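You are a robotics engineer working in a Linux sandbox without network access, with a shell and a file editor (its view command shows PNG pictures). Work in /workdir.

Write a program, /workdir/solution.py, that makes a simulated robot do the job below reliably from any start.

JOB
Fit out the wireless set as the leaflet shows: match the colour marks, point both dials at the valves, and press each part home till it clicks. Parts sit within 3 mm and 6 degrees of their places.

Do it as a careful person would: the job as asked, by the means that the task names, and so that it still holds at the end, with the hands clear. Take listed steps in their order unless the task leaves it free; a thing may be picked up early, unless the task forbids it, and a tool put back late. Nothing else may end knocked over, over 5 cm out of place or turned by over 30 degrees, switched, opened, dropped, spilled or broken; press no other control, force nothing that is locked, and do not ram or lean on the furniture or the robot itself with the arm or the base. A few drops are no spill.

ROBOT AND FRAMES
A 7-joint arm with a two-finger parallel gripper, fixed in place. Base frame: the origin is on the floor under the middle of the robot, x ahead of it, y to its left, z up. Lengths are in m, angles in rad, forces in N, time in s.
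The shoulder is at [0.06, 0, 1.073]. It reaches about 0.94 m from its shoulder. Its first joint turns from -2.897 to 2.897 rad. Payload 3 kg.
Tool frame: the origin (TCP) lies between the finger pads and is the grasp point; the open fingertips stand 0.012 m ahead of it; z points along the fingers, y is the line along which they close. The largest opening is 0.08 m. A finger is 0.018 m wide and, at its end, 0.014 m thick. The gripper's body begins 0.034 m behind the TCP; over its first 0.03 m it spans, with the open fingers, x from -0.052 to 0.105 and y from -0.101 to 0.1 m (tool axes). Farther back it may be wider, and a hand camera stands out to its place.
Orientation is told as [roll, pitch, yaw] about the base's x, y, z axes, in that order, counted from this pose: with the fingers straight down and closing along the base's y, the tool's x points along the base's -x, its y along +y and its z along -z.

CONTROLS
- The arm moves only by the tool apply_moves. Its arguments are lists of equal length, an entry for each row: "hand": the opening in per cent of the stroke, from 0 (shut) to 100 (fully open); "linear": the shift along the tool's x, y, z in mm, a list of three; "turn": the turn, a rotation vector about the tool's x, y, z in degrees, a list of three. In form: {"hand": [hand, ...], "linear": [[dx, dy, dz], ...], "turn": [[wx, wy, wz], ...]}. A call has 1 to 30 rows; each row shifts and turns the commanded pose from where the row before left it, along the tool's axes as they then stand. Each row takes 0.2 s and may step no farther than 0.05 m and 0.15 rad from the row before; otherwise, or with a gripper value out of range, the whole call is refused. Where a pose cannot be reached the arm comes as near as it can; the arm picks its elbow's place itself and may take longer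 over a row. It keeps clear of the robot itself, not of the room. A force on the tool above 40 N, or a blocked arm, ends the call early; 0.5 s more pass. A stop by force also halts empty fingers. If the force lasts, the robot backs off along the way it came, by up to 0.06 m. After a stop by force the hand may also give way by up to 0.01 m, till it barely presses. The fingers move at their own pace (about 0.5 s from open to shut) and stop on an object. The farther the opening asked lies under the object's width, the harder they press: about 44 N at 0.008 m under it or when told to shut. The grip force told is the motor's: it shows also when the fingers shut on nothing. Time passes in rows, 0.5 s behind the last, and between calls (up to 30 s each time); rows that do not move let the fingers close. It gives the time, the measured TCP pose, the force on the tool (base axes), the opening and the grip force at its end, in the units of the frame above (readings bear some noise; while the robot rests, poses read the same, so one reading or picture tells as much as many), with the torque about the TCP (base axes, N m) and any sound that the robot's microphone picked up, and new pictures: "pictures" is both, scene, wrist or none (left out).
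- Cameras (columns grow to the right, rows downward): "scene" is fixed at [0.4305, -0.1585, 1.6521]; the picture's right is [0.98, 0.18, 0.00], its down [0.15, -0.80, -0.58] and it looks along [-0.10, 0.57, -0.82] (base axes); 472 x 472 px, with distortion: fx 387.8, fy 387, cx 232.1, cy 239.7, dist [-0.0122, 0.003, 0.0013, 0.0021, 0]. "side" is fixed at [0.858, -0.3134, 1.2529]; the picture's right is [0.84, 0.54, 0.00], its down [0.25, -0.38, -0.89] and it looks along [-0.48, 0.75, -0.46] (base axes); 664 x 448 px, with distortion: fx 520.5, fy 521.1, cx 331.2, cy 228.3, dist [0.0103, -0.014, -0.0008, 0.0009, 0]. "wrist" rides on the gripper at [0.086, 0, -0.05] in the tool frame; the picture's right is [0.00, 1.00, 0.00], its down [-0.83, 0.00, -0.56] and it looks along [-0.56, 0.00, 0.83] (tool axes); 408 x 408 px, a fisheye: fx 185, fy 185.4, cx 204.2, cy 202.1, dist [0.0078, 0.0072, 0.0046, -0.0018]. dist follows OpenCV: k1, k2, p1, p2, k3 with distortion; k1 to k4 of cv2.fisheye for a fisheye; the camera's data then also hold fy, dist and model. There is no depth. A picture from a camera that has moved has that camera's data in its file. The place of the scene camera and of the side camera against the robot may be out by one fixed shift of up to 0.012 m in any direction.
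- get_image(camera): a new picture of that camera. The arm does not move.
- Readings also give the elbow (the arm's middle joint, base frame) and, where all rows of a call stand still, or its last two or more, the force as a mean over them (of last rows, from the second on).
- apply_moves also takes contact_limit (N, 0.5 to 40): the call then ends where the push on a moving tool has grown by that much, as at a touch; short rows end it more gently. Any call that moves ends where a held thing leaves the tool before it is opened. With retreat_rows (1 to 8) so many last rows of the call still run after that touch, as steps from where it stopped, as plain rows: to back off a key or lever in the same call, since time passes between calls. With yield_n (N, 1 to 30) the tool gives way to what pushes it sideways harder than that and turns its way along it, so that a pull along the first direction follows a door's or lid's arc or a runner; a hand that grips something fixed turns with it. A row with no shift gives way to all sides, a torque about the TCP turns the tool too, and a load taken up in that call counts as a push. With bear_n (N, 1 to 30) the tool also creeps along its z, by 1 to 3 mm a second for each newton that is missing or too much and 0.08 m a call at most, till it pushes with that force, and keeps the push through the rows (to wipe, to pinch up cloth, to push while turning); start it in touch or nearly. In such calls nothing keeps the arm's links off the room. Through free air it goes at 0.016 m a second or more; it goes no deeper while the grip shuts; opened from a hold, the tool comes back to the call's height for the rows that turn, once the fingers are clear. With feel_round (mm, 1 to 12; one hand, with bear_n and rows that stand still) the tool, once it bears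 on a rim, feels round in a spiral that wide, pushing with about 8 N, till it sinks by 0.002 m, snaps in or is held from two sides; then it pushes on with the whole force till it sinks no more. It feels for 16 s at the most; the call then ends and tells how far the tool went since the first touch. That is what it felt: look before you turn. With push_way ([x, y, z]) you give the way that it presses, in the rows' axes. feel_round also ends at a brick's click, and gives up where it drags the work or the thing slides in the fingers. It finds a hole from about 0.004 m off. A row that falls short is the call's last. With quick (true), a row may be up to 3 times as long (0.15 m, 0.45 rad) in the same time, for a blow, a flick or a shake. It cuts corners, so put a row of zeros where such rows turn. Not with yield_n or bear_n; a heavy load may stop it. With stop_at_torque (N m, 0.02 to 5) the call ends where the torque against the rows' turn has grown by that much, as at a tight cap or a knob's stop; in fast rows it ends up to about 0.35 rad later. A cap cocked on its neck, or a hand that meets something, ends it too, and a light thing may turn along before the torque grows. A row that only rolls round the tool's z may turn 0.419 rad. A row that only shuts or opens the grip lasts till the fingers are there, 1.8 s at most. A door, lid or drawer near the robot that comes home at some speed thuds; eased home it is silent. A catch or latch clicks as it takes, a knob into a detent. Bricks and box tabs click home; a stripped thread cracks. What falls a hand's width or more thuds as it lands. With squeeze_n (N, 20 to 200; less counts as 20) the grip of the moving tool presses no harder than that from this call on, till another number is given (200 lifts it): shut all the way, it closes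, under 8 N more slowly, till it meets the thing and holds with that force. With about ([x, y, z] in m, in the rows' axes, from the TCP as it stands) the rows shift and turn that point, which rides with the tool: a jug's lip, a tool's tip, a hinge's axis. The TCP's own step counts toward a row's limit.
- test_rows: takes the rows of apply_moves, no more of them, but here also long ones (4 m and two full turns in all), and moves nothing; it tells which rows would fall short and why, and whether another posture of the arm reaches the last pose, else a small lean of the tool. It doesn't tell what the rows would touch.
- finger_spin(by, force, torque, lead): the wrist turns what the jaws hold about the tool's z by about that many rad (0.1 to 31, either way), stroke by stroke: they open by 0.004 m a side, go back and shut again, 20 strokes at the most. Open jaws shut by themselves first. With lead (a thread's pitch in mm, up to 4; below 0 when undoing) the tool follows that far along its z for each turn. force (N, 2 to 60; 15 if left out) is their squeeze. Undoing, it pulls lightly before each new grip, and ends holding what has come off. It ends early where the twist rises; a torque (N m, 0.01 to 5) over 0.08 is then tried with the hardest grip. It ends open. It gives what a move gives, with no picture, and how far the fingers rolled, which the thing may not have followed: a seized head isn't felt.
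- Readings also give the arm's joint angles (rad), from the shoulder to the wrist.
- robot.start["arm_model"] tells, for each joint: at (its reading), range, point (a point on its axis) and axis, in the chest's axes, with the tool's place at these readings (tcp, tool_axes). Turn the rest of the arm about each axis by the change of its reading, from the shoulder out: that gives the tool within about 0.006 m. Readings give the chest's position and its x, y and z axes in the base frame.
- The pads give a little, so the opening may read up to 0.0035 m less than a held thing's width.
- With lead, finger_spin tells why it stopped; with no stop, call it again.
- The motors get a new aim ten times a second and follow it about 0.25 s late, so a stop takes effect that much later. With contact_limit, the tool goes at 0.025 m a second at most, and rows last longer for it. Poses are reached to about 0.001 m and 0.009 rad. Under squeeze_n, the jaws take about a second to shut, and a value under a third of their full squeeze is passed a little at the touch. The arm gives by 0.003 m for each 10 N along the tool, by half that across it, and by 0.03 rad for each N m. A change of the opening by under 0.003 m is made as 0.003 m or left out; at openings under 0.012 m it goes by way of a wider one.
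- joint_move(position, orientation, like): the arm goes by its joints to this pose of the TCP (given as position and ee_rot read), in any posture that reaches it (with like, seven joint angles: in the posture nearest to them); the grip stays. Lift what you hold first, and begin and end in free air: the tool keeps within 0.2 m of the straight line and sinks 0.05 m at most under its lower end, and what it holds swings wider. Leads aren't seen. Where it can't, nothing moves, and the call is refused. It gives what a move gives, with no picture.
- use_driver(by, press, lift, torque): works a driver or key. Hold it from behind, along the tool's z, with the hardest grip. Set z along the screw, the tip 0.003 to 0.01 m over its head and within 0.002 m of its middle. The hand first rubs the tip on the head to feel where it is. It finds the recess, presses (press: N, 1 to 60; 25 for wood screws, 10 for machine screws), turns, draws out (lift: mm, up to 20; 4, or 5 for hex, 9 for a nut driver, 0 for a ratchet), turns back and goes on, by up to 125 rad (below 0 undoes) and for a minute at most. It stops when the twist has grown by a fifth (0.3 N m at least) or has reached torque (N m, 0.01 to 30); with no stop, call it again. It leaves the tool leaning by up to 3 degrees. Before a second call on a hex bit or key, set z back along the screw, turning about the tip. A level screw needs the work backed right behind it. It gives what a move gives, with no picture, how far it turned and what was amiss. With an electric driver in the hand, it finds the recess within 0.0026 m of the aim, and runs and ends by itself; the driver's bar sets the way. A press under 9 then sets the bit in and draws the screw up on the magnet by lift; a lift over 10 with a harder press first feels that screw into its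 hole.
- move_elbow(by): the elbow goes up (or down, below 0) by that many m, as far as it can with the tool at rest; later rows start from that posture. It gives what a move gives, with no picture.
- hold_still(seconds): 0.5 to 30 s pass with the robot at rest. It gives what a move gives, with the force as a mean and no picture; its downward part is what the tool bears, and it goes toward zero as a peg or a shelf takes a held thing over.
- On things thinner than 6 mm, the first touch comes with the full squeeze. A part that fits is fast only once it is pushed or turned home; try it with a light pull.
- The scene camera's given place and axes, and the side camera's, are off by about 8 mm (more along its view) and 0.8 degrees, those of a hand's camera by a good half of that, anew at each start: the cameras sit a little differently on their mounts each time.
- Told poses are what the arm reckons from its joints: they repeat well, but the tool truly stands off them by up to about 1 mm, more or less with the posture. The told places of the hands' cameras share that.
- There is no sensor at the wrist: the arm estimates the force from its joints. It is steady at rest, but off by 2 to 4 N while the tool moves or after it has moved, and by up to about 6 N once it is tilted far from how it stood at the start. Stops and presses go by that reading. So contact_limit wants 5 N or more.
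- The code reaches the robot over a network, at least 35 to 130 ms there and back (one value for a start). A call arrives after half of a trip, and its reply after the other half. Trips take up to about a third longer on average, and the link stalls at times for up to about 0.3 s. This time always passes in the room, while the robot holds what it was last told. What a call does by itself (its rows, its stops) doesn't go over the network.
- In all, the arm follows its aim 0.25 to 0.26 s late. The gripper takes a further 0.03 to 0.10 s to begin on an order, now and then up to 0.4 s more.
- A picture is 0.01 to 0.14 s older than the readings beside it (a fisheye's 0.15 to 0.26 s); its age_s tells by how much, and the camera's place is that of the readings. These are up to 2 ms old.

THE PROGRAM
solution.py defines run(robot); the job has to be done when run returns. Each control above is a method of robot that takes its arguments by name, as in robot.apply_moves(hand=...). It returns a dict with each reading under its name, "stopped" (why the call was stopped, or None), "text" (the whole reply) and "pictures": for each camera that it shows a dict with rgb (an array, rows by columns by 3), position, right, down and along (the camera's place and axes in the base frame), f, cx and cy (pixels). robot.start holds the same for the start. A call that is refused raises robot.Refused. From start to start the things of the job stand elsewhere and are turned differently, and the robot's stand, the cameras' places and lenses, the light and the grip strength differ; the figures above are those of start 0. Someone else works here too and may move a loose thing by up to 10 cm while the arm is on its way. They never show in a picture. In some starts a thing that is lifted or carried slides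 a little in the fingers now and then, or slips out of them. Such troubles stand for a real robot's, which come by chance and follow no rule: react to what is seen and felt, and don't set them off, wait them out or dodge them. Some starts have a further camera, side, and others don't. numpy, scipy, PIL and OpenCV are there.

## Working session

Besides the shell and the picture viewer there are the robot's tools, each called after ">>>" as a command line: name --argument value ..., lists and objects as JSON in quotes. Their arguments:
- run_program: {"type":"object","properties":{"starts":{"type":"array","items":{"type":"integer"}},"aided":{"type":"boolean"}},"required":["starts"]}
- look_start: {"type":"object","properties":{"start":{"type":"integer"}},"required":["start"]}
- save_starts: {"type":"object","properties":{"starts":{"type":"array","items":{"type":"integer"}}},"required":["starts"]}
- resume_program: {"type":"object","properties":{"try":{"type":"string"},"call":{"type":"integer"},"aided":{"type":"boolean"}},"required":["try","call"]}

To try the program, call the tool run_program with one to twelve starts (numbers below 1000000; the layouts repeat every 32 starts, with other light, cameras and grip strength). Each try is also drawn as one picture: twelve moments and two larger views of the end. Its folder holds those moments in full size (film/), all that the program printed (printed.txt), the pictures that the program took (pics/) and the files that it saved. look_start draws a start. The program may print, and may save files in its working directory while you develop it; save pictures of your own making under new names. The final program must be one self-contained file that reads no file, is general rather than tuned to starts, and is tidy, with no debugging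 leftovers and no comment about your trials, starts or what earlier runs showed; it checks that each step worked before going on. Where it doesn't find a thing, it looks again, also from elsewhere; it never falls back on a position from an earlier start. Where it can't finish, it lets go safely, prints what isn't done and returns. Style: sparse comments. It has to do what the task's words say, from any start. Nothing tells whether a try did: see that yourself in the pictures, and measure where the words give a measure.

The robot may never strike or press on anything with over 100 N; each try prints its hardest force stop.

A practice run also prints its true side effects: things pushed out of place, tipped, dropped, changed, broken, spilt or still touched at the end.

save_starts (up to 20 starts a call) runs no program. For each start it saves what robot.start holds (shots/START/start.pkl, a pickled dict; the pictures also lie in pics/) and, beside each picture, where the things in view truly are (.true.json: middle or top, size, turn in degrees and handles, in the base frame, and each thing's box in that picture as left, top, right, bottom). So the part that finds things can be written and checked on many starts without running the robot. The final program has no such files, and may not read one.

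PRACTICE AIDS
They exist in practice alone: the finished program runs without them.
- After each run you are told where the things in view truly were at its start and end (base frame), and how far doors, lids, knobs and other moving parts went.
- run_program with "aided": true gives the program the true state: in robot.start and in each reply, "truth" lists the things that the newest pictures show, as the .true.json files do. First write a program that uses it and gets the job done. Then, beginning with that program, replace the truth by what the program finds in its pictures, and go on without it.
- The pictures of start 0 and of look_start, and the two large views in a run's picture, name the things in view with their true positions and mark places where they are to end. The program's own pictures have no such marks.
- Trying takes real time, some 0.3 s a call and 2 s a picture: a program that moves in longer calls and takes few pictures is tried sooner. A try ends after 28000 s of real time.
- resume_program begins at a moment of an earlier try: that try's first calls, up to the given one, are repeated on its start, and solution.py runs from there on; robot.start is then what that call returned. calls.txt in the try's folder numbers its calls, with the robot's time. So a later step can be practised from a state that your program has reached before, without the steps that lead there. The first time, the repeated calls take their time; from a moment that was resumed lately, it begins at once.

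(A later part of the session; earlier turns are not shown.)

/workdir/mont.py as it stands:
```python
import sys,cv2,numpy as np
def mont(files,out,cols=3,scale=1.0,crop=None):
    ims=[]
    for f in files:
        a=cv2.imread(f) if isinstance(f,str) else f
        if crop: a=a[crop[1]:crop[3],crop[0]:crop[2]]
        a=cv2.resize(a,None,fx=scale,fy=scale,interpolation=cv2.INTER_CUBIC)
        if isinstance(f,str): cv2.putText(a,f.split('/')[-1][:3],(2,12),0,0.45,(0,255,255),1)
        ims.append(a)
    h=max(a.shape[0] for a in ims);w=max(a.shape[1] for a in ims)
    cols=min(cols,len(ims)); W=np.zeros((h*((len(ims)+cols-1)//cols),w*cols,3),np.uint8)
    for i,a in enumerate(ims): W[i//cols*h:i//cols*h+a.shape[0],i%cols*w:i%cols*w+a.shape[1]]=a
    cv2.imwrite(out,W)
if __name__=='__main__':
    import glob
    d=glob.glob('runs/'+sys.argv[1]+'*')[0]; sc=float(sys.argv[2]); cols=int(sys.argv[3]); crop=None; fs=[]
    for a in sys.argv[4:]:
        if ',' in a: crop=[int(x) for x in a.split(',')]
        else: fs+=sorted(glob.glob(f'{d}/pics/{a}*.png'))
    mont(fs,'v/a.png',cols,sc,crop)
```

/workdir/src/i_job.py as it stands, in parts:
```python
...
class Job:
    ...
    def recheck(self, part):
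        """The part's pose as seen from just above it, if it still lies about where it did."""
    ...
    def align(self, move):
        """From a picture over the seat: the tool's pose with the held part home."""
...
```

```bash
cd /workdir; wc runs/017_start4/log.txt; grep -v " travel 6 \| press " runs/017_start4/log.txt | cut -c1-210 | head -120
```

```text
  949 11936 59637 runs/017_start4/log.txt
  48  198 relocate 0.82 [-0.2 -0.  -0. ] [ 0. -0.  0.]
  48  231 survey 10 gre(355,95)81 yel(229,-210)71 red(267,25)78 dia(-69,-292)97 dia(-34,-188)96 blu(-218,-48)57 ora(-344,-8)48 sil(-298,-279)75 sil(-281,-28)60 sil(-271,-107)58 kno(-132,-190)92 kno(279,-221)91 
  48  234 PLAN fit knob [-132. -190.   12.] -> [-50. -67.] c0.1 (az88 ln0 cam-0) (az-129 ln0 cam+0)
  52  313 recheck knob 0.84 moved [-0.7 -0.3 -0. ] 0.0 ERR [-1.  -0.9 -0.1] tilt 0/0
  55  325   >> stopped in row 1: the force on the tool passed its limit at 40 N (the readings are from after the stop); the commanded pose is now the measured one [] [ 1.2 -0.5  0.7] w 20.1
  55  325 gripped 20.1 24.0 [ 0.   0.3 -0.2] [ 1.2 -0.5  0.7]
  56  327 closed 0.1 d [0.1 0.  0.4] [ 0.  -0.4 -0. ] model ERR [-1.1 -0.3  0.5] tilt 0/0
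  61  376 align knob 0.32 d [ 0.8 -0.   1.2] [-0.   0.1  0. ] set 0.74 [ 0.3 -0.1 -0.2] model ERR [1.1 0.1 1.1] tilt 0/0 fit ERR [ 0.4  0.1 -0.1] tilt 0/0
  65  400 try [0. 0. 0.] -5.74 [ 0.3 -0.7 -0.2]
  76  464   >> None ['heard: snap'] [-1.5  0.5 22.6] w 20.1
  79  477 PLAN fit knob [ 367. -240.   12.] -> [  0. -67.] c0.2 (az101 ln10 cam+10) (az45 ln10 cam+10)
  84  492 recheck knob 0.92 moved [0.8 0.2 0. ] 0.0 ERR [ 0.1 -0.4 -0.1] tilt 0/0
  89  510 gripped 20.1 24.0 [ 0.4  1.  -0.4] [-0.2  0.1 -0.7]
  90  512 closed 0.55 d [ 0.1 -0.  -0. ] [0.1 0.5 0. ] model ERR [-0.2  0.7 -0.8] tilt 0/1
  95  548 align knob 0.72 d [ 0.2 -0.1 -0.1] [0.1 1.  0. ] set 0.78 [-0.1  0.   0. ] model ERR [ 0.4 -0.5 -0.3] tilt 0/1 fit ERR [ 0.4 -0.5 -0.2] tilt 1/1
  99  570 try [0. 0. 0.] -6.06 [ 1.1  0.5 -0.5]
 107  614   >> None ['heard: snap'] [-1.4 -0.5 20.3] w 20.1
 110  627 PLAN fit knob [ 279. -221.   12.] -> [ 50. -67.] c2.5 (az-47 ln20 cam+20) (az45 ln20 cam+20)
 114  641 recheck knob 0.77 moved [-0.3 -0.   0. ] 0.0 ERR [-0.7 -0.1 -0.1] tilt 0/0
 117  652 gripped 20.1 24.0 [ 0.1 -0.4 -0. ] [0.7 0.4 1.8]
 118  654 closed 0.41 d [ 0.3 -0.1  0.4] [0.  0.3 0. ] model ERR [-0.8 -1.  -0.5] tilt 0/1
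 123  687 align knob 0.81 d [ 0.5 -0.1  0.4] [0.1 0.7 0. ] set 0.81 [ 0.1 -0.1 -0.4] model ERR [-0.  -0.4 -0.1] tilt 0/1 fit ERR [-0.4 -0.1 -0.3] tilt 1/1
 125  700 try [0. 0. 0.] -5.6 [2.2 0.1 0.4]
 133  746   >> None ['heard: snap'] [-2.   0.6 20.5] w 20.1
 136  760 PLAN fit dial [ -34. -188.   12.] -> [-118.  -67.] c0.2 (az84 ln0 cam+0) (az-129 ln0 cam+0)
 141  777 recheck dial 0.87 moved [-0. -0.  0.] 0.45 ERR [-1.  -0.8 -0.1] tilt 0/0
 144  792 gripped 30.9 32.0 [-0.1  0.2 -0. ] [ 1.6 -0.1  0.3]
 145  795 closed 0.7 d [-0.   0.  -0.3] [ 0.   0.5 -0.3] model ERR [-1.  -0.6 -0.1] tilt 0/0
 150  825 align dial 0.32 d [-0.2 -0.2 -0.1] [ 0.3 -0.6  0.2] set 0.72 [-0.5  0.1 -0.1] model ERR [-0.9  0.2 -0.2] tilt 0/0 fit ERR [-0.9  0.  -0.1] tilt 1/0
 154  846 try [0. 0. 0.] -5.79 [ 1.7  0.6 -0.2]
 162  884   >> None ['heard: snap'] [-4.9 -3.  20.1] w 30.9
 165  896 PLAN fit dial [ -69. -292.   12.] -> [118. -67.] c0.3 (az84 ln15 cam+15) (az-150 ln15 cam+15)
 170  912 recheck dial 0.96 moved [-0.8  0.1  0. ] 0.22 ERR [-1.7 -0.  -0.1] tilt 0/0
 175  927 gripped 30.9 32.0 [ 0.2 -0.5 -0.5] [-1.1  0.5 -0.3]
 176  928 closed 0.92 d [-0.7 -0.  -0.7] [0.2 0.5 0.6] model ERR [-1.8 -0.5 -0.2] tilt 0/0
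 181  958 align dial 0.59 d [-1.2  0.2 -1. ] [ 0.  -0.3 -1. ] set 0.76 [ 0.2  0.7 -0.4] model ERR [ 0.7 -1.6 -0.2] tilt 0/0 fit ERR [-0.1 -0.5  0.4] tilt 0/0
 185  977 try [0. 0. 0.] -5.3 [ 0.2  0.1 -1.7]
 192 1014   >> None ['heard: snap'] [-1.  -2.6 17.7] w 30.9
 195 1026 PLAN fit detector [  83. -227.    8.] -> [38.  5.] c0.3 (az-12 ln49 cam+49) (az-0 ln41 cam-41)
 200 1044 recheck detector 0.63 moved [-0.1  1.2  0. ] 0.25 ERR [-0.9  0.1  0.2] tilt 90/89
 205 1059 gripped 33.7 34.0 [-0.9 -0.3 -0.3] [1.3 0.9 1.2]
 206 1061 closed 0.47 d [-0.9 -0.3  0.5] [ 0.3 -1.5  0.1] model ERR [-0.1  0.1  0.1] tilt 90/89
 211 1103 align detector 0.61 d [-1.  -0.1 -0.5] [ 0.  -1.5  0.1] set 0.56 [ 0.5  1.5 -0.1] model ERR [ 0.  -0.6 -1.2] tilt 0/1 fit ERR [ 0.2 -0.4 -0.1] tilt 1/1
 214 1119 try [0. 0. 0.] -4.74 [ 2.8 -0.5  1.8]
 221 1154   >> None ['heard: snap'] [-3.7  0.1 15.3] w 33.7
 224 1164 PLAN fit link [  52. -316.    8.] -> [84.  5.] c0.2 (az-156 ln45 cam+45) (az-0 ln45 cam-45)
 229 1180 recheck link 0.72 moved [ 0.4 -0.  -0. ] 179.91 ERR [-0.2  0.3 -0.1] tilt 90/90
 229 1181 PLAN fit link [  52. -315.    8.] -> [84.  5.] c0.2 (az24 ln45 cam+45) (az-0 ln45 cam-45)
 233 1193 recheck link 0.88 moved [-1.   0.5  0. ] 0.79 ERR [-1.2  0.7 -0.1] tilt 90/90
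 238 1208 gripped 33.3 34.0 [-0.3 -0.6 -0.2] [0.3 0.  1.7]
 239 1210 closed 0.68 d [-1.  -0.2  0.2] [ 0.2 -1.5 -0. ] model ERR [-0.6  0.5 -0.1] tilt 90/90
 244 1241 align link 0.25 d [-0.1 -0.3 -0.1] [ 0.5  0.4 -0.2] set 0.49 [ 0.6 -0.   0.3] model ERR [-0.2  0.7 -1.6] tilt 0/0 fit ERR [ 0.1  0.7 -1.5] tilt 1/0
 244 1241 TROUBLE the part or the set is not where it should be
 248 1281 put [-0.2 -0.   0.2] [1.3 0.5 0.9]
 284 1376 relocate 0.78 [ 0.1 -0.1 -0. ] [-0.  -0.  -0.1]
 284 1411 survey 10 gre(355,95)80 yel(229,-210)74 red(267,25)74 blu(-218,-48)56 ora(-344,-8)46 sil(-297,-279)74 sil(-281,-28)59 sil(-271,-107)59 lin(-179,-299)80 lin(305,-298)75
 284 1412 PLAN fit link [-179. -299.    8.] -> [84.  5.] c0.2 (az-90 ln45 cam+45) (az-0 ln45 cam-45)
 288 1462 recheck link NONE
 296 1477 inspect link 0.86 moved [ 0.1  0.4 -0. ] 0.22 ERR [-0.8  0.2 -0.1] tilt 90/90
 296 1478 PLAN fit link [-180. -299.    8.] -> [84.  5.] c0.2 (az-90 ln45 cam+45) (az-0 ln45 cam-45)
 301 1489 recheck link NONE
 309 1509 inspect link 0.83 moved [ 0.1 -0.1  0. ] 0.28 ERR [-0.7  0.  -0.1] tilt 90/90
 309 1509 PLAN fit link [ 305. -298.    8.] -> [84.  5.] c0.3 (az-66 ln45 cam+45) (az-0 ln45 cam-45)
 314 1524 recheck link 0.81 moved [ 0.3  0.8 -0. ] 0.01 ERR [-0.3  0.1 -0.1] tilt 90/90
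 317 1532 gripped 33.3 34.0 [-0.1 -0.1 -0.1] [0.1 1.4 0. ]
 318 1533 closed 0.55 d [-0.6 -0.3  0.5] [ 0.2 -1.  -0. ] model ERR [-0.4 -0.8 -0.1] tilt 90/90
 323 1565 align link 0.26 d [ 0.6 -0.4  0. ] [ 0.5  0.9 -0.3] set 0.58 [0.4 1.1 0.2] model ERR [-0.1 -0.6  0. ] tilt 0/0 fit ERR [ 0.3 -0.9 -0.4] tilt 1/0
 323 1565 TROUBLE the part or the set is not where it should be
 327 1594 put [0.2 0.3 0.2] [-0.1  0.8 -0.5]
 363 1659 relocate 0.77 [-0.  -0.2  0. ] [ 0. -0. -0.]
 363 1697 survey 10 gre(356,95)81 yel(229,-210)73 red(267,25)76 blu(-218,-48)57 ora(-344,-8)47 sil(-298,-279)75 sil(-281,-28)59 sil(-271,-107)55 lin(-17,-197)83 lin(-180,-299)83
 363 1697 PLAN fit link [ -17. -197.    8.] -> [84.  5.] c0.2 (az-121 ln45 cam+45) (az-0 ln45 cam-45)
 367 1754 recheck link NONE
 375 1768 inspect link 0.85 moved [ 0.1 -0.1  0. ] 0.93 ERR [-0.5 -0.2 -0.1] tilt 90/90
 375 1769 PLAN fit link [ -17. -197.    8.] -> [84.  5.] c0.2 (az-120 ln45 cam+45) (az-0 ln45 cam-45)
 380 1779 recheck link NONE
 388 1795 inspect link 0.84 moved [-0.1 -0.1 -0. ] 0.11 ERR [-0.5 -0.3 -0.1] tilt 90/90
 388 1796 PLAN fit link [-180. -299.    8.] -> [84.  5.] c3.2 (az-91 ln45 cam+45) (az-0 ln45 cam-45)
 393 1807 recheck link 0.77 moved [0.1 0.1 0. ] 0.44 ERR [-0.8  0.1 -0.1] tilt 90/90
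 398 1817 gripped 33.3 34.0 [ 0.4 -0.2 -0.2] [ 0.9  0.6 -0.9]
 399 1818 closed 0.78 d [-0.5 -0.2  0.3] [ 0.2 -0.5 -0.1] model ERR [-0.8  0.3 -0.1] tilt 90/90
 404 1842 align link 0.32 d [ 0.4 -0.2 -0.3] [ 0.4  1.  -0.1] set 0.52 [0.2 0.6 0.4] model ERR [-0.1 -0.4 -0.1] tilt 0/0 fit ERR [ 0.1 -0.8 -0.2] tilt 1/0
 406 1851 try [0. 0. 0.] -4.91 [3.4 0.9 3.2]
 415 1885   >> None ['heard: snap'] [-3.9  0.5 21.2] w 33.3
 418 1893 PLAN fit link [ -17. -197.    8.] -> [128.   5.] c3.2 (az-120 ln45 cam+45) (az-0 ln45 cam-45)
 423 1908 recheck link NONE
 431 1924 inspect link 0.85 moved [-0.1  0.2  0. ] 0.03 ERR [-0.6 -0.  -0.1] tilt 90/90
 431 1926 PLAN stage link [ -17. -198.    8.] -> [-104. -241.] c3.1 (az60 ln10 cam+10) (az75 ln10 cam+10)
 436 1943 recheck link 0.6 moved [-0.2  0.1 -0. ] 179.93 ERR [-11.2   6.2  -0.1] tilt 90/90
 436 1944 PLAN stage link [ -17. -198.    8.] -> [-105. -240.] c3.1 (az60 ln10 cam+10) (az180 ln10 cam+10)
 440 1952 recheck link 0.67 moved [-0.  -0.2  0. ] 0.12 ERR [-11.3   5.9  -0.1] tilt 90/90
 445 1961 gripped 33.3 34.0 [ 0.3 -0.2  0.5] [-1.2  1.4  0.9]
 446 1963 closed 0.27 d [-0.3  0.   0.8] [-0.1 -0.5  0. ] model ERR [-10.1   5.4   0.1] tilt 90/90
 451 1985 put [0.2 0.  0. ] [-0.1 -0.7  1.2]
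 453 1989 PLAN fit link [-105. -240.    8.] -> [128.   5.] c0.2 (az180 ln45 cam+45) (az-0 ln45 cam-45)
 457 1997 recheck link 0.86 moved [-0.6 -0.2  0.1] 179.99 ERR [-0.7 -0.6 -0.1] tilt 90/90
 457 1997 PLAN fit link [-105. -241.    8.] -> [128.   5.] c0.2 (az0 ln45 cam+45) (az-0 ln45 cam-45)
 461 2009 recheck link 0.82 moved [-0.2  0.5  0. ] 0.56 ERR [-1.  -0.1 -0.1] tilt 90/90
 466 2018 gripped 33.3 34.0 [-0.3  0.7  0.2] [0.5 3.1 1.1]
 467 2020 closed 0.75 d [-0.5 -0.1  0.5] [ 0.1 -1.   0. ] model ERR [-0.2 -0.2 -0.2] tilt 90/90
 472 2055 align link 0.32 d [ 0.7 -0.1 -0.4] [ 0.1  1.7 -0. ] set 0.57 [ 0.2  0.2 -0.2] model ERR [ 0.4  0.4 -0.2] tilt 0/0 fit ERR [ 0.5 -0.2 -0.4] tilt 2/0
 476 2068 try [0. 0. 0.] -4.11 [ 2.2 -0.3  3.6]
 488 2115   >> None ['heard: snap'] [-1.9  1.5 25.6] w 33.3
 491 2124 PLAN fit red [267.  25.   8.] -> [-122.    5.] c1.3 (az-4 ln30 cam-30) (az0 ln60 cam+60)
 496 2136 recheck red 0.65 moved [1.3 2.9 0.1] 0.03 ERR [-0.4  2.2 -0.1] tilt 90/90
 499 2143 gripped 41.1 42.0 [-0.2  0.2 -0.1] [1.3 1.7 1.6]
 500 2144 closed 0.5 d [0.2 0.1 0. ] [-0.2  0.5  0.1] model ERR [-0.6  2.2 -0.1] tilt 90/90
 503 2152 TROUBLE it found no way there; nothing moved
 506 2167 put [-0.1 -0.4  0.4] [ 0.1 -0.3  2.3]
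 542 2246 relocate 0.73 [-0.1 -0.1 -0. ] [0.  0.  0.1]
 542 2280 survey 10 gre(356,95)80 yel(229,-210)72 red(-177,-285)80 blu(-218,-48)57 ora(-344,-8)49 sil(-298,-279)75 sil(-281,-28)60 sil(-271,-107)57
 542 2281 PLAN fit red [-177. -285.    8.] -> [-122.    5.] c0.2 (az74 ln30 cam-30) (az0 ln60 cam+60)
 546 2331 recheck red 0.74 moved [-2.6  1.   0. ] 0.12 ERR [-2.5  0.3 -0.1] tilt 90/90
 551 2345 gripped 41.1 42.0 [-0.4 -0.1 -0.2] [ 0.6 -0.2  1.4]
 552 2347 closed 0.75 d [ 1.1 -0.  -0.1] [-0.   1.6  0.1] model ERR [-2.5  0.3 -0.2] tilt 90/90
 557 2381 align red 0.15 d [-0.1  0.2 -0. ] [-0.6 -0.   0.2] set 0.86 [-0.4  0.6 -0. ] model ERR [ 0.1 -0.2 -3. ] tilt 0/0 fit ERR [ 0.2 -0.3 -3.1] tilt 0/0
 557 2381 TROUBLE the part or the set is not where it should be
 561 2416 put [ 0.1 -0.1 -0. ] [1.1 0.3 2.3]
 597 2503 relocate 0.71 [-0.3 -0.2 -0. ] [ 0.  -0.  -0.1]
 618 2648 survey 17 gre(356,95)77 yel(229,-210)70 red(-177,-285)78 blu(130,-452)65 ora(-344,-8)59 sil(-298,-279)79 sil(-272,-107)59 sil(-281,-28)59
```

```bash
cd /workdir; grep -v " travel 6 \| press \|relocate\| put \|closed\|gripped\| survey " runs/017_start4/log.txt | sed -n '94,400p' | cut -c1-175 | awk 'NR<=75'; grep TROUBLE runs/017_start4/log.txt | cut -c10- | sort | uniq -c; tail -2 runs/017_start4/log.txt
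```

```text
 755 3355 PLAN fit yellow [-180. -287.    8.] -> [-68.   5.] c1.6 (az90 ln35 cam-35) (az0 ln55 cam+55)
 760 3368 recheck yellow 0.77 moved [-6.3  1.3  0.1] 14.73 ERR [-0.7  2.7 -0.1] tilt 90/90
 769 3406 align yellow 0.37 d [0.8 0.1 0.5] [-0.2  1.2  0.2] set 0.71 [-0.5  0.6 -0.1] model ERR [-3.6 -0.1 -0.6] tilt 0/16 fit ERR [-3.5  0.3 -0.3] tilt 1/16
 771 3416 try [0. 0. 0.] 0.55 [-3.3  0.5 14.1]
 774 3429 try [-0. -2.  0.] 0.45 [-2.4  0.2 15.5]
 778 3444 try [ 1.7 -1.   0. ] 0.55 [-3.3  1.  14.1]
 783 3462 try [1.7 1.  0. ] 0.45 [-3.2 -0.8 14.7]
 788 3478 try [ 0.  2. -0.] 0.75 [-0.7  0.1 15.2]
 793 3498 try [-1.7  1.  -0. ] 0.55 [-2.7  0.1 11.9]
 798 3522 try [-1.7 -1.  -0. ] 0.45 [-2.3  0.7 14.7]
 802 3542 try [-0.  -3.8  0. ] 0.35 [-3.8 -1.3 15. ]
 807 3564 try [ 1.9 -3.3  0. ] 0.55 [-3.6  1.1 14.2]
 812 3592 try [ 3.3 -1.9  0. ] 0.35 [-1.9  0.1 12.8]
 816 3609 try [ 3.8 -0.   0. ] 0.45 [-1.7 -0.6 12. ]
 821 3635 try [3.3 1.9 0. ] 0.45 [-3.4  0.5 13.5]
 826 3657 try [1.9 3.3 0. ] 0.35 [-1.7  0.4 14.3]
 831 3681 try [ 0.   3.8 -0. ] 0.55 [-1.9  0.7 14.4]
 835 3704 try [-1.9  3.3 -0. ] 0.45 [-3.8  1.3 12. ]
 840 3725 try [-3.3  1.9 -0. ] 0.45 [-1.4  1.3 12. ]
 845 3754 try [-3.8  0.  -0. ] 0.45 [ 0.1  1.7 12. ]
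 850 3776 try [-3.3 -1.9 -0. ] 0.35 [-0.5  2.  10.5]
 854 3802 try [-1.9 -3.3 -0. ] 0.35 [-3.3 -0.2 12.6]
 855 3809 TROUBLE the socket was not found
 859 3853   >> stopped in row 2: the force on the tool changed by as much as was asked; the commanded pose now lies on the row's line, as far along as the tool got [] [-0.8 -2
 895 3966 PLAN fit yellow [-185. -287.    8.] -> [-68.   5.] c1.7 (az134 ln35 cam-35) (az0 ln55 cam+55)
 899 4026 recheck yellow 0.62 moved [-3.2 -3.6 -0.1] 5.33 ERR [-4.4 -2.9 -0.1] tilt 90/90
 910 4073 align yellow 0.21 d [1.2 0.  0.8] [-0.1  1.9  0.1] set 0.71 [-0.4  0.7 -0.1] model ERR [-1.6  0.2 -4.8] tilt 0/6 fit ERR [-1.6  0.8 -4.4] tilt 2/6
 910 4073 TROUBLE the part or the set is not where it should be
 972 4316 PLAN fit yellow [-180. -282.    8.] -> [-68.   5.] c1.6 (az96 ln35 cam-35) (az0 ln55 cam+55)
 976 4365 recheck yellow 0.66 moved [-3.3  0.2  0. ] 1.28 ERR [-3.5  0.6 -0.1] tilt 90/90
 987 4399 align yellow 0.62 d [ 0.4 -0.   0.1] [0.  0.4 0. ] set 0.71 [-0.5  0.7 -0.2] model ERR [-0.7 -0.5 -4. ] tilt 0/1 fit ERR [-0.7 -0.4 -3.7] tilt 0/1
 989 4404 try [0. 0. 0.] -5.64 [-0.7  1.5  1.4]
1010 4440   >> stopped in row 1: the force on the tool changed by as much as was asked; the commanded pose now lies on the row's line, as far along as the tool got [] [-0.4 -0
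1017 4455   >> None ['heard: snap'] [-6.2 -1.6 21.3] w 0.0
1018 4457 pressed True [-0.5 -0.3  0. ]
1019 4461 PLAN stage green [356.  95.   8.] -> [-172. -292.] c5.4 (az-50 ln30 cam+30) (az-150 ln30 cam+30)
1025 4473 recheck green 0.43 moved [-0.   0.4  0. ] 33.86 ERR [-4.1  6.9 -0.1] tilt 90/90
1033 4489 inspect green 0.7 moved [0.8 0.6 0.1] 0.69 ERR [-0.5  0.6 -0.1] tilt 90/90
1033 4492 PLAN stage green [355.  96.   8.] -> [-172. -292.] c5.4 (az-49 ln30 cam+30) (az-150 ln30 cam+30)
1037 4503 recheck green 0.52 moved [-0.8 -0.  -0. ] 27.53 ERR [-3.8  5.6 -0.1] tilt 90/90
1037 4506 PLAN stage green [355.  95.   8.] -> [-174. -290.] c5.2 (az-107 ln10 cam+10) (az-165 ln10 cam+10)
1042 4519 recheck green 0.54 moved [0.2 0.1 0. ] 8.03 ERR [-3.9  7.4 -0.1] tilt 90/90
1044 4522   >> stopped in row 1: the force on the tool changed by as much as was asked; the commanded pose now lies on the row's line, as far along as the tool got [] [0.2 0.8
1044 4522 missed [  3.3  -0.  -13.1] [0.2 0.8 1.9]
1053 4535 inspect green 0.71 moved [ 1.3 -0.6  0. ] 35.44 ERR [-0.8  0.1 -0.1] tilt 90/90
1053 4537 PLAN stage green [355.  97.   8.] -> [-172. -292.] c7.4 (az-49 ln30 cam+30) (az-150 ln30 cam+30)
1057 4550 recheck green 0.5 moved [-1.1  0.  -0. ] 34.01 ERR [-4.7  6.5 -0.1] tilt 90/90
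1065 4565 inspect green 0.71 moved [-0.2 -0.1  1.5] 1.83 ERR [-1.   0.   1.3] tilt 89/90
1065 4567 PLAN stage green [356.  96.   9.] -> [-178. -287.] c7.4 (az-65 ln10 cam-10) (az-111 ln9 cam-9)
1069 4576 recheck green 0.76 moved [ 0.1  0.1 -1.5] 1.81 ERR [-0.9  0.  -0.1] tilt 90/90
1069 4579 PLAN stage green [355.  96.   8.] -> [-178. -287.] c7.6 (az-140 ln20 cam+20) (az165 ln20 cam+20)
1074 4589 recheck green 0.5 moved [-0.3  0.5  0. ] 26.45 ERR [-3.7  5.5 -0.1] tilt 90/90
1074 4592 PLAN stage green [355.  96.   8.] -> [-172. -292.] c7.3 (az-91 ln10 cam+10) (az-165 ln10 cam+10)
1079 4601 recheck green 0.52 moved [-0.2 -0.2  0. ] 16.39 ERR [-4.3  8.6 -0.1] tilt 90/90
1079 4604 PLAN stage green [355.  96.   8.] -> [-171. -294.] c7.3 (az-92 ln10 cam+10) (az-165 ln10 cam+10)
1083 4612 recheck green 0.52 moved [-0.2  0.2  0. ] 1.27 ERR [-4.5  8.5 -0.1] tilt 90/90
1092 4653   >> stopped in row 2: the force on the tool changed by as much as was asked; the commanded pose now lies on the row's line, as far along as the tool got [] [-0.3 -1
1094 4658 PLAN fit green [-171. -294.    8.] -> [-14.   5.] c1.5 (az15 ln30 cam-30) (az0 ln60 cam+60)
1098 4667 recheck green 0.73 moved [-0.6  4.4  0.2] 30.01 ERR [-0.7  1.7 -0.1] tilt 90/90
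1098 4667 PLAN fit green [-176. -294.    8.] -> [-14.   5.] c1.5 (az45 ln30 cam-30) (az0 ln60 cam+60)
1102 4675 recheck green 0.72 moved [-1.  -1.3 -0. ] 1.9 ERR [-1.5  0.6 -0.1] tilt 90/90
1111 4702 align green 0.21 d [ 0.1 -0.1  0.2] [ 1.1  0.2 -0.7] set 0.71 [-0.3  0.8 -0.1] model ERR [-0.3 -0.3 -0.9] tilt 0/0 fit ERR [-0.4 -0.2 -0.9] tilt 0/0
1111 4702 TROUBLE the part or the set is not where it should be
1152 4816 PLAN fit green [-178. -286.    8.] -> [-14.   5.] c1.5 (az75 ln30 cam-30) (az0 ln60 cam+60)
1156 4861 recheck green 0.75 moved [-2.3  0.9  0. ] 1.59 ERR [-3.1  1.3 -0.1] tilt 90/90
1165 4892 align green 0.26 d [-0.   0.3  0. ] [-0.7 -0.1  0.1] set 0.72 [-0.   0.7  0. ] model ERR [-0.5 -0.2 -3. ] tilt 0/1 fit ERR [-0.3 -0.2 -3. ] tilt 0/1
1165 4892 TROUBLE the part or the set is not where it should be
1206 5024 PLAN fit green [-177. -285.    8.] -> [-14.   5.] c1.5 (az77 ln30 cam-30) (az0 ln60 cam+60)
1210 5083 recheck green 0.72 moved [-3.3  0.9  0. ] 1.97 ERR [-3.8  0.5 -0.1] tilt 90/90
1219 5124 align green 0.29 d [-0.   0.3  0. ] [-0.9  0.1  0.2] set 0.71 [-0.2  0.5  0.1] model ERR [ 0.4  0.1 -3.7] tilt 0/2 fit ERR [ 0.6  0.1 -3.8] tilt 0/2
1219 5124 TROUBLE the part or the set is not where it should be
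1260 5258 PLAN fit green [-177. -284.    8.] -> [-14.   5.] c1.5 (az73 ln30 cam-30) (az0 ln60 cam+60)
1264 5302 recheck green 0.77 moved [-2.   0.9  0.1] 1.25 ERR [-2.5  0.8 -0.1] tilt 90/90
1275 5334 align green 0.17 d [0.1 0.1 0. ] [ 0.3  0.3 -0.4] set 0.72 [-0.1  0.6  0.1] model ERR [-0.8 -0.3 -2.2] tilt 0/1 fit ERR [-0.8 -0.3 -2.1] tilt 0/1
1275 5334 TROUBLE the part or the set is not where it should be
      1  TROUBLE it found no way there; nothing moved
     12  TROUBLE the part or the set is not where it should be
      8  TROUBLE the socket was not found
      1 1 TROUBLE the socket was not found
      1 2 TROUBLE the socket was not found
      1 4 TROUBLE the socket was not found
      1 8 TROUBLE the socket was not found
3141 13536 press 2.14 [ 2.4  0.7 12.8] [ 2.3  0.1 10.7]
3145 13544 DONE 12 unclicked []
```

```bash
cd /workdir; python3 - <<'E'
import glob
from mont import mont
fs=sorted(glob.glob('runs/017_start4/m*align.png'))
print(len(fs))
import cv2
mont([cv2.imread(f) for f in fs[:20]],'v/a.png',5,1)
E
```

```text
36
```

View /workdir/v/a.png

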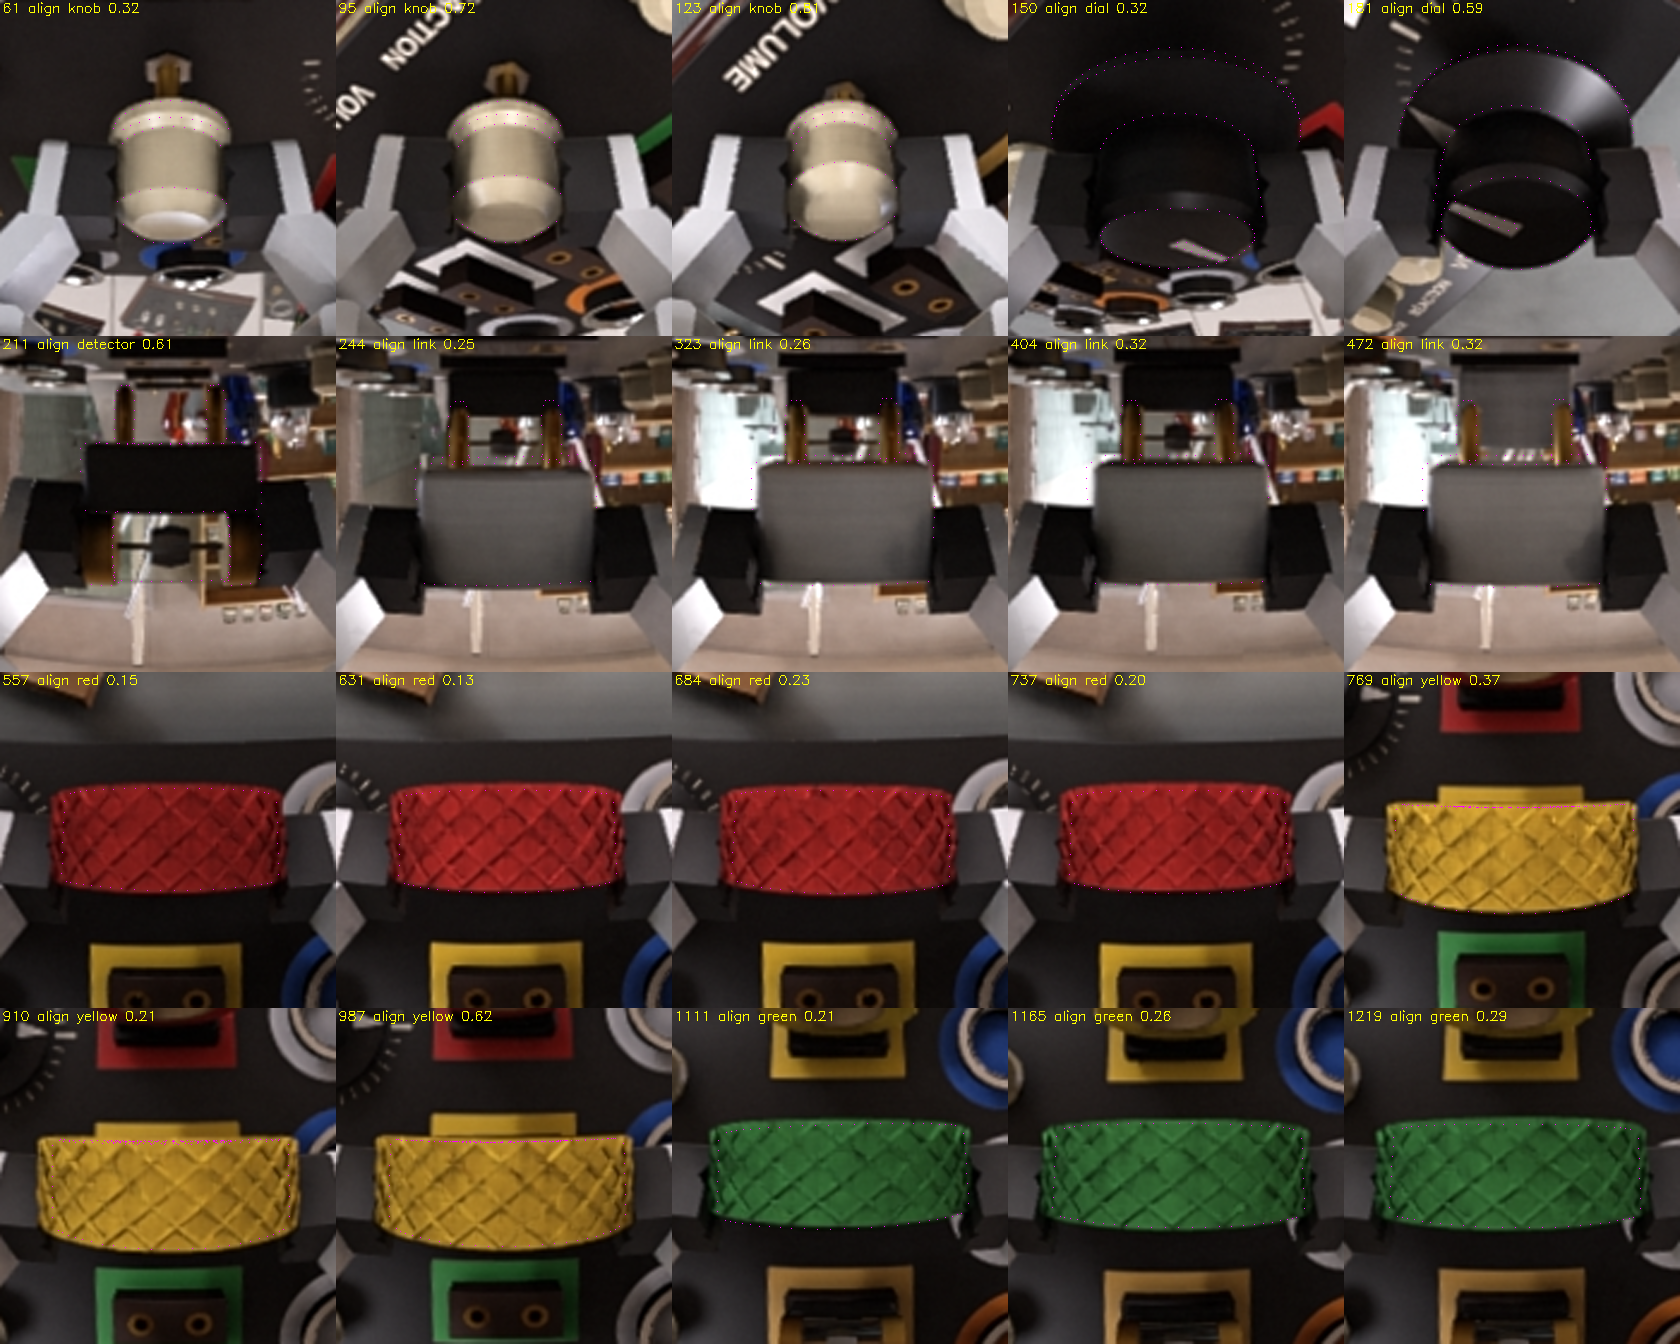

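```bash
cd /workdir; grep -n "PLAN fit \(silver\|blue\|orange\)" runs/017_start4/log.txt | head -3; awk '$1>1380' runs/017_start4/log.txt | grep -v " travel 6 \|relocate\| put \|gripped\| survey " | cut -c1-165 | awk '/ try /{n++; if(n>3) next} !/ try /{n=0} {print}' | awk '/ press /{m++; if(m>14) next} !/ press /{m=0} {print}' | head -64; sed -n 500,504p runs/017_start4/calls.txt
```

```text
463:1329 5535 PLAN fit silver [-271. -107.   66.] -> [-124.   71.] c0.0 (az-123 ln15 cam-15) (az-75 ln15 cam-15)
467:1337 5559 PLAN fit silver [-272. -107.   65.] -> [-124.   71.] c0.0 (az-89 ln15 cam-15) (az-75 ln15 cam-15)
499:1502 6114 PLAN fit silver [  -5. -194.   58.] -> [-124.   71.] c0.0 (az61 ln15 cam-15) (az-75 ln15 cam-15)
1381 5716 try [-1.7 -1.  -0. ] -0.34 [0.1 1.  7.2]
1384 5727 try [-0.  -3.8  0. ] -0.34 [-3.1  0.4  8. ]
1389 5744 try [ 1.9 -3.3  0. ] 3.66 [-3.4 -1.3 13.6]
1440 5904 TROUBLE the socket was not found
1502 6114 PLAN fit silver [  -5. -194.   58.] -> [-124.   71.] c0.0 (az61 ln15 cam-15) (az-75 ln15 cam-15)
1506 6167 recheck silver 0.7 moved [-0.3  0.3 -0.3] 0.41 ERR [-0.8  0.7  1.4] tilt 0/0
1512 6181 closed 0.75 d [ 0.4 -0.4  1. ] [ 0.2 -0.5 -0. ] model ERR [-1.1  0.4  1.7] tilt 0/0
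1517 6199 align silver 0.69 d [ 1.  -0.4  0.8] [ 0.3  0.1 -0.1] set 0.59 [0.3 0.5 0. ] model ERR [0.4 0.4 2.5] tilt 0/0 fit ERR [-0.1  0.1  1.4] tilt 0/0
1519 6209 try [0. 0. 0.] -0.39 [-0.3 -1.3  9.3]
1522 6220 try [-0. -2.  0.] -0.59 [-1.4  1.5  8.5]
1526 6233 try [ 1.7 -1.   0. ] -1.69 [-1.8 -1.2  7.1]
1607 6570 TROUBLE the socket was not found
1612 6604   >> stopped in row 2: the force on the tool changed by as much as was asked; the commanded pose now lies on the row's line, as far along as the tool got [
1648 6710 PLAN fit silver [-281.  -28.   66.] -> [-124.   71.] c0.0 (az-45 ln15 cam-15) (az-75 ln15 cam-15)
1652 6754 recheck silver 0.74 moved [-0.1  0.6  0.4] 0.26 ERR [-0.8  0.4  1.5] tilt 0/0
1658 6773 closed 0.67 d [-0.4 -0.2  0.4] [ 0.2 -0.6 -0.1] model ERR [-0.6  0.2  0.6] tilt 0/0
1663 6791 align silver 0.68 d [-0.4 -0.4  0.2] [ 0.3 -0.4 -0.1] set 0.6 [ 0.2  0.4 -0. ] model ERR [-0.4 -0.3  1.1] tilt 0/0 fit ERR [-0.2 -0.4  1.1] tilt 1/0
1665 6807 try [0. 0. 0.] -0.43 [-2.  -0.4  8. ]
1669 6829 try [-0. -2.  0.] -0.63 [-1.6  1.7  7.2]
1674 6855 try [ 1.7 -1.   0. ] -0.03 [-3.9 -0.3  6.6]
1747 7280 TROUBLE the socket was not found
1788 7438 PLAN fit silver [  -6. -194.   58.] -> [-124.   71.] c0.1 (az-178 ln25 cam+25) (az-90 ln25 cam+25)
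1792 7502 recheck silver 0.53 moved [0.3 0.9 0.2] 0.72 ERR [-0.3  0.3  1.4] tilt 1/0
1796 7514 closed 0.62 d [ 0.3 -0.2 -0.1] [0.2 0.4 0.1] model ERR [-0.5  0.3  0.5] tilt 1/1
1801 7541 align silver 0.57 d [ 0.1 -0.8 -0.3] [0.7 0.1 0.3] set 0.67 [0.  0.6 0.5] model ERR [-0.2 -0.7  0.7] tilt 0/1 fit ERR [-0.4 -0.4  1.1] tilt 1/1
1805 7565 try [0. 0. 0.] -1.03 [-0.9 -2.6  8.6]
1809 7589 try [-0. -2.  0.] -1.13 [-1.3  2.2  7.7]
1814 7615 try [ 1.7 -1.   0. ] -1.03 [-1.7 -1.4  6.6]
1882 7882 TROUBLE the socket was not found
1887 7910   >> stopped in row 2: the force on the tool changed by as much as was asked; the commanded pose now lies on the row's line, as far along as the tool got [
1923 8014 PLAN fit silver [ -62. -212.   58.] -> [-124.   71.] c0.0 (az108 ln15 cam-15) (az-75 ln15 cam-15)
1929 8067 inspect silver 0.56 moved [ 0.2  0.  -0.3] 0.0 ERR [-0.8 -0.6  1.1] tilt 0/0
1929 8068 PLAN fit silver [ -62. -212.   58.] -> [-124.   71.] c0.0 (az64 ln15 cam-15) (az-75 ln15 cam-15)
1933 8084 recheck silver 0.62 moved [-0.6  0.9  0.1] 0.45 ERR [-1.3  0.2  1.2] tilt 0/0
1937 8094 closed 0.73 d [-0.5 -0.7  0. ] [ 0.5 -0.6 -0.1] model ERR [-1.4  0.   0.2] tilt 1/0
1942 8121 align silver 0.61 d [1.  0.7 0.4] [-0.5  0.2  0.1] set 0.59 [-0.4  1.5 -0.3] model ERR [ 1.6 -0.3  1.2] tilt 0/1 fit ERR [ 0.9 -0.2  0.6] tilt 1/1
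1946 8144 try [0. 0. 0.] -0.79 [-1.5 -2.6  5.7]
1951 8168 try [-0. -2.  0.] -1.19 [-1.3  2.5  5.8]
1954 8183 try [ 1.7 -1.   0. ] -0.39 [-2.6 -1.3  6.5]
2032 8541 TROUBLE the socket was not found
2032 8541 PLAN fit blue [-218.  -48.   67.] -> [-62.  71.] c0.0 (az-98 ln10 cam-10) (az-90 ln10 cam-10)
2037 8557 recheck blue 0.71 moved [ 0.4  0.1 -0.7] 1.33 ERR [0.1 0.1 1.5] tilt 1/0
2041 8566 closed 0.64 d [-0.1 -0.3 -0.1] [ 0.2 -0.2 -0. ] model ERR [-0.2 -0.4  0.9] tilt 1/0
2046 8583 align blue 0.64 d [ 0.1 -0.1 -0.2] [0.  0.1 0. ] set 0.52 [-0.   0.4 -0.2] model ERR [-0.4  0.   1.4] tilt 0/1 fit ERR [-0.4 -0.1  1.6] tilt 0/1
2050 8602 try [0. 0. 0.] -1.55 [-2.4 -0.5  8.3]
2055 8627 try [-0. -2.  0.] -1.65 [-2.  -0.2  5.7]
2058 8641 try [ 1.7 -1.   0. ] -1.95 [-1.8 -1.3  6.5]
2133 9014 TROUBLE the socket was not found
2174 9153 PLAN fit blue [ -43. -201.   59.] -> [-62.  71.] c0.0 (az102 ln10 cam-10) (az-90 ln10 cam-10)
2178 9207 recheck blue 0.78 moved [-0.7  0.6 -0.5] 0.65 ERR [-0.8  0.3  1.7] tilt 1/0
2182 9217 closed 0.75 d [ 0.   0.1 -0.3] [-0.2 -0.3  0.1] model ERR [-0.8 -0.5  0.9] tilt 1/0
2187 9243 align blue 0.62 d [ 1.6  0.2 -0.4] [-0.1  1.   0. ] set 0.48 [0.1 0.4 0.1] model ERR [ 0.4 -0.5  0.6] tilt 0/1 fit ERR [-0.4 -0.4  0.7] tilt 1/1
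2191 9265 try [0. 0. 0.] -0.29 [-1.   0.7  6.9]
2195 9282 try [-0. -2.  0.] -0.19 [1.3 0.  8.1]
2200 9305 try [ 1.7 -1.   0. ] -1.99 [-1.9 -1.4  6.9]
2269 9696 TROUBLE the socket was not found
2274 9736   >> stopped in row 2: the force on the tool changed by as much as was asked; the commanded pose now lies on the row's line, as far along as the tool got [
2310 9854 PLAN fit blue [-206. -312.   59.] -> [-62.  71.] c0.0 (az85 ln10 cam-10) (az-90 ln10 cam-10)
2314 9913 recheck blue 0.78 moved [-0.6  0.2 -0.4] 1.23 ERR [-1.1 -0.1  1.6] tilt 1/0
2320 9927 closed 0.8 d [ 0.2 -0.3 -0.3] [ 0.2 -0.3 -0. ] model ERR [-1.2 -0.1  0.5] tilt 1/0
2325 9957 align blue 0.64 d [ 2.2 -0.1 -0.6] [ 0.   1.6 -0. ] set 0.52 [0.3 0.5 0.1] model ERR [ 0.7 -0.4  1.3] tilt 0/1 fit ERR [-0.3 -0.5  1.5] tilt 2/1
2329 9983 try [0. 0. 0.] -1.71 [-1.9 -1.5  5.6]
2334 10008 try [-0. -2.  0.] -0.01 [-0.9  1.9  6.6]
2339 10036 try [ 1.7 -1.   0. ] -1.91 [-2.1  1.2  6.6]
500 709.9 s get_image
501 711.1 s apply_moves
502 712.8 s apply_moves
503 715.4 s joint_move
504 716.6 s apply_moves
```

```bash
cd /workdir; python3 - <<'E'
import glob,cv2
from mont import mont
fs=sorted(glob.glob('runs/017_start4/m*align.png'))[22:30]+[f for f in sorted(glob.glob('runs/017_start4/m*recheck.png')) if f.split('/')[-1][1:5] in ('0229','0288','0436','0760','0899','1025','1042')]
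mont([cv2.imread(f) for f in fs],'v/a.png',5,0.9)
E
```

```text
(no output)
```

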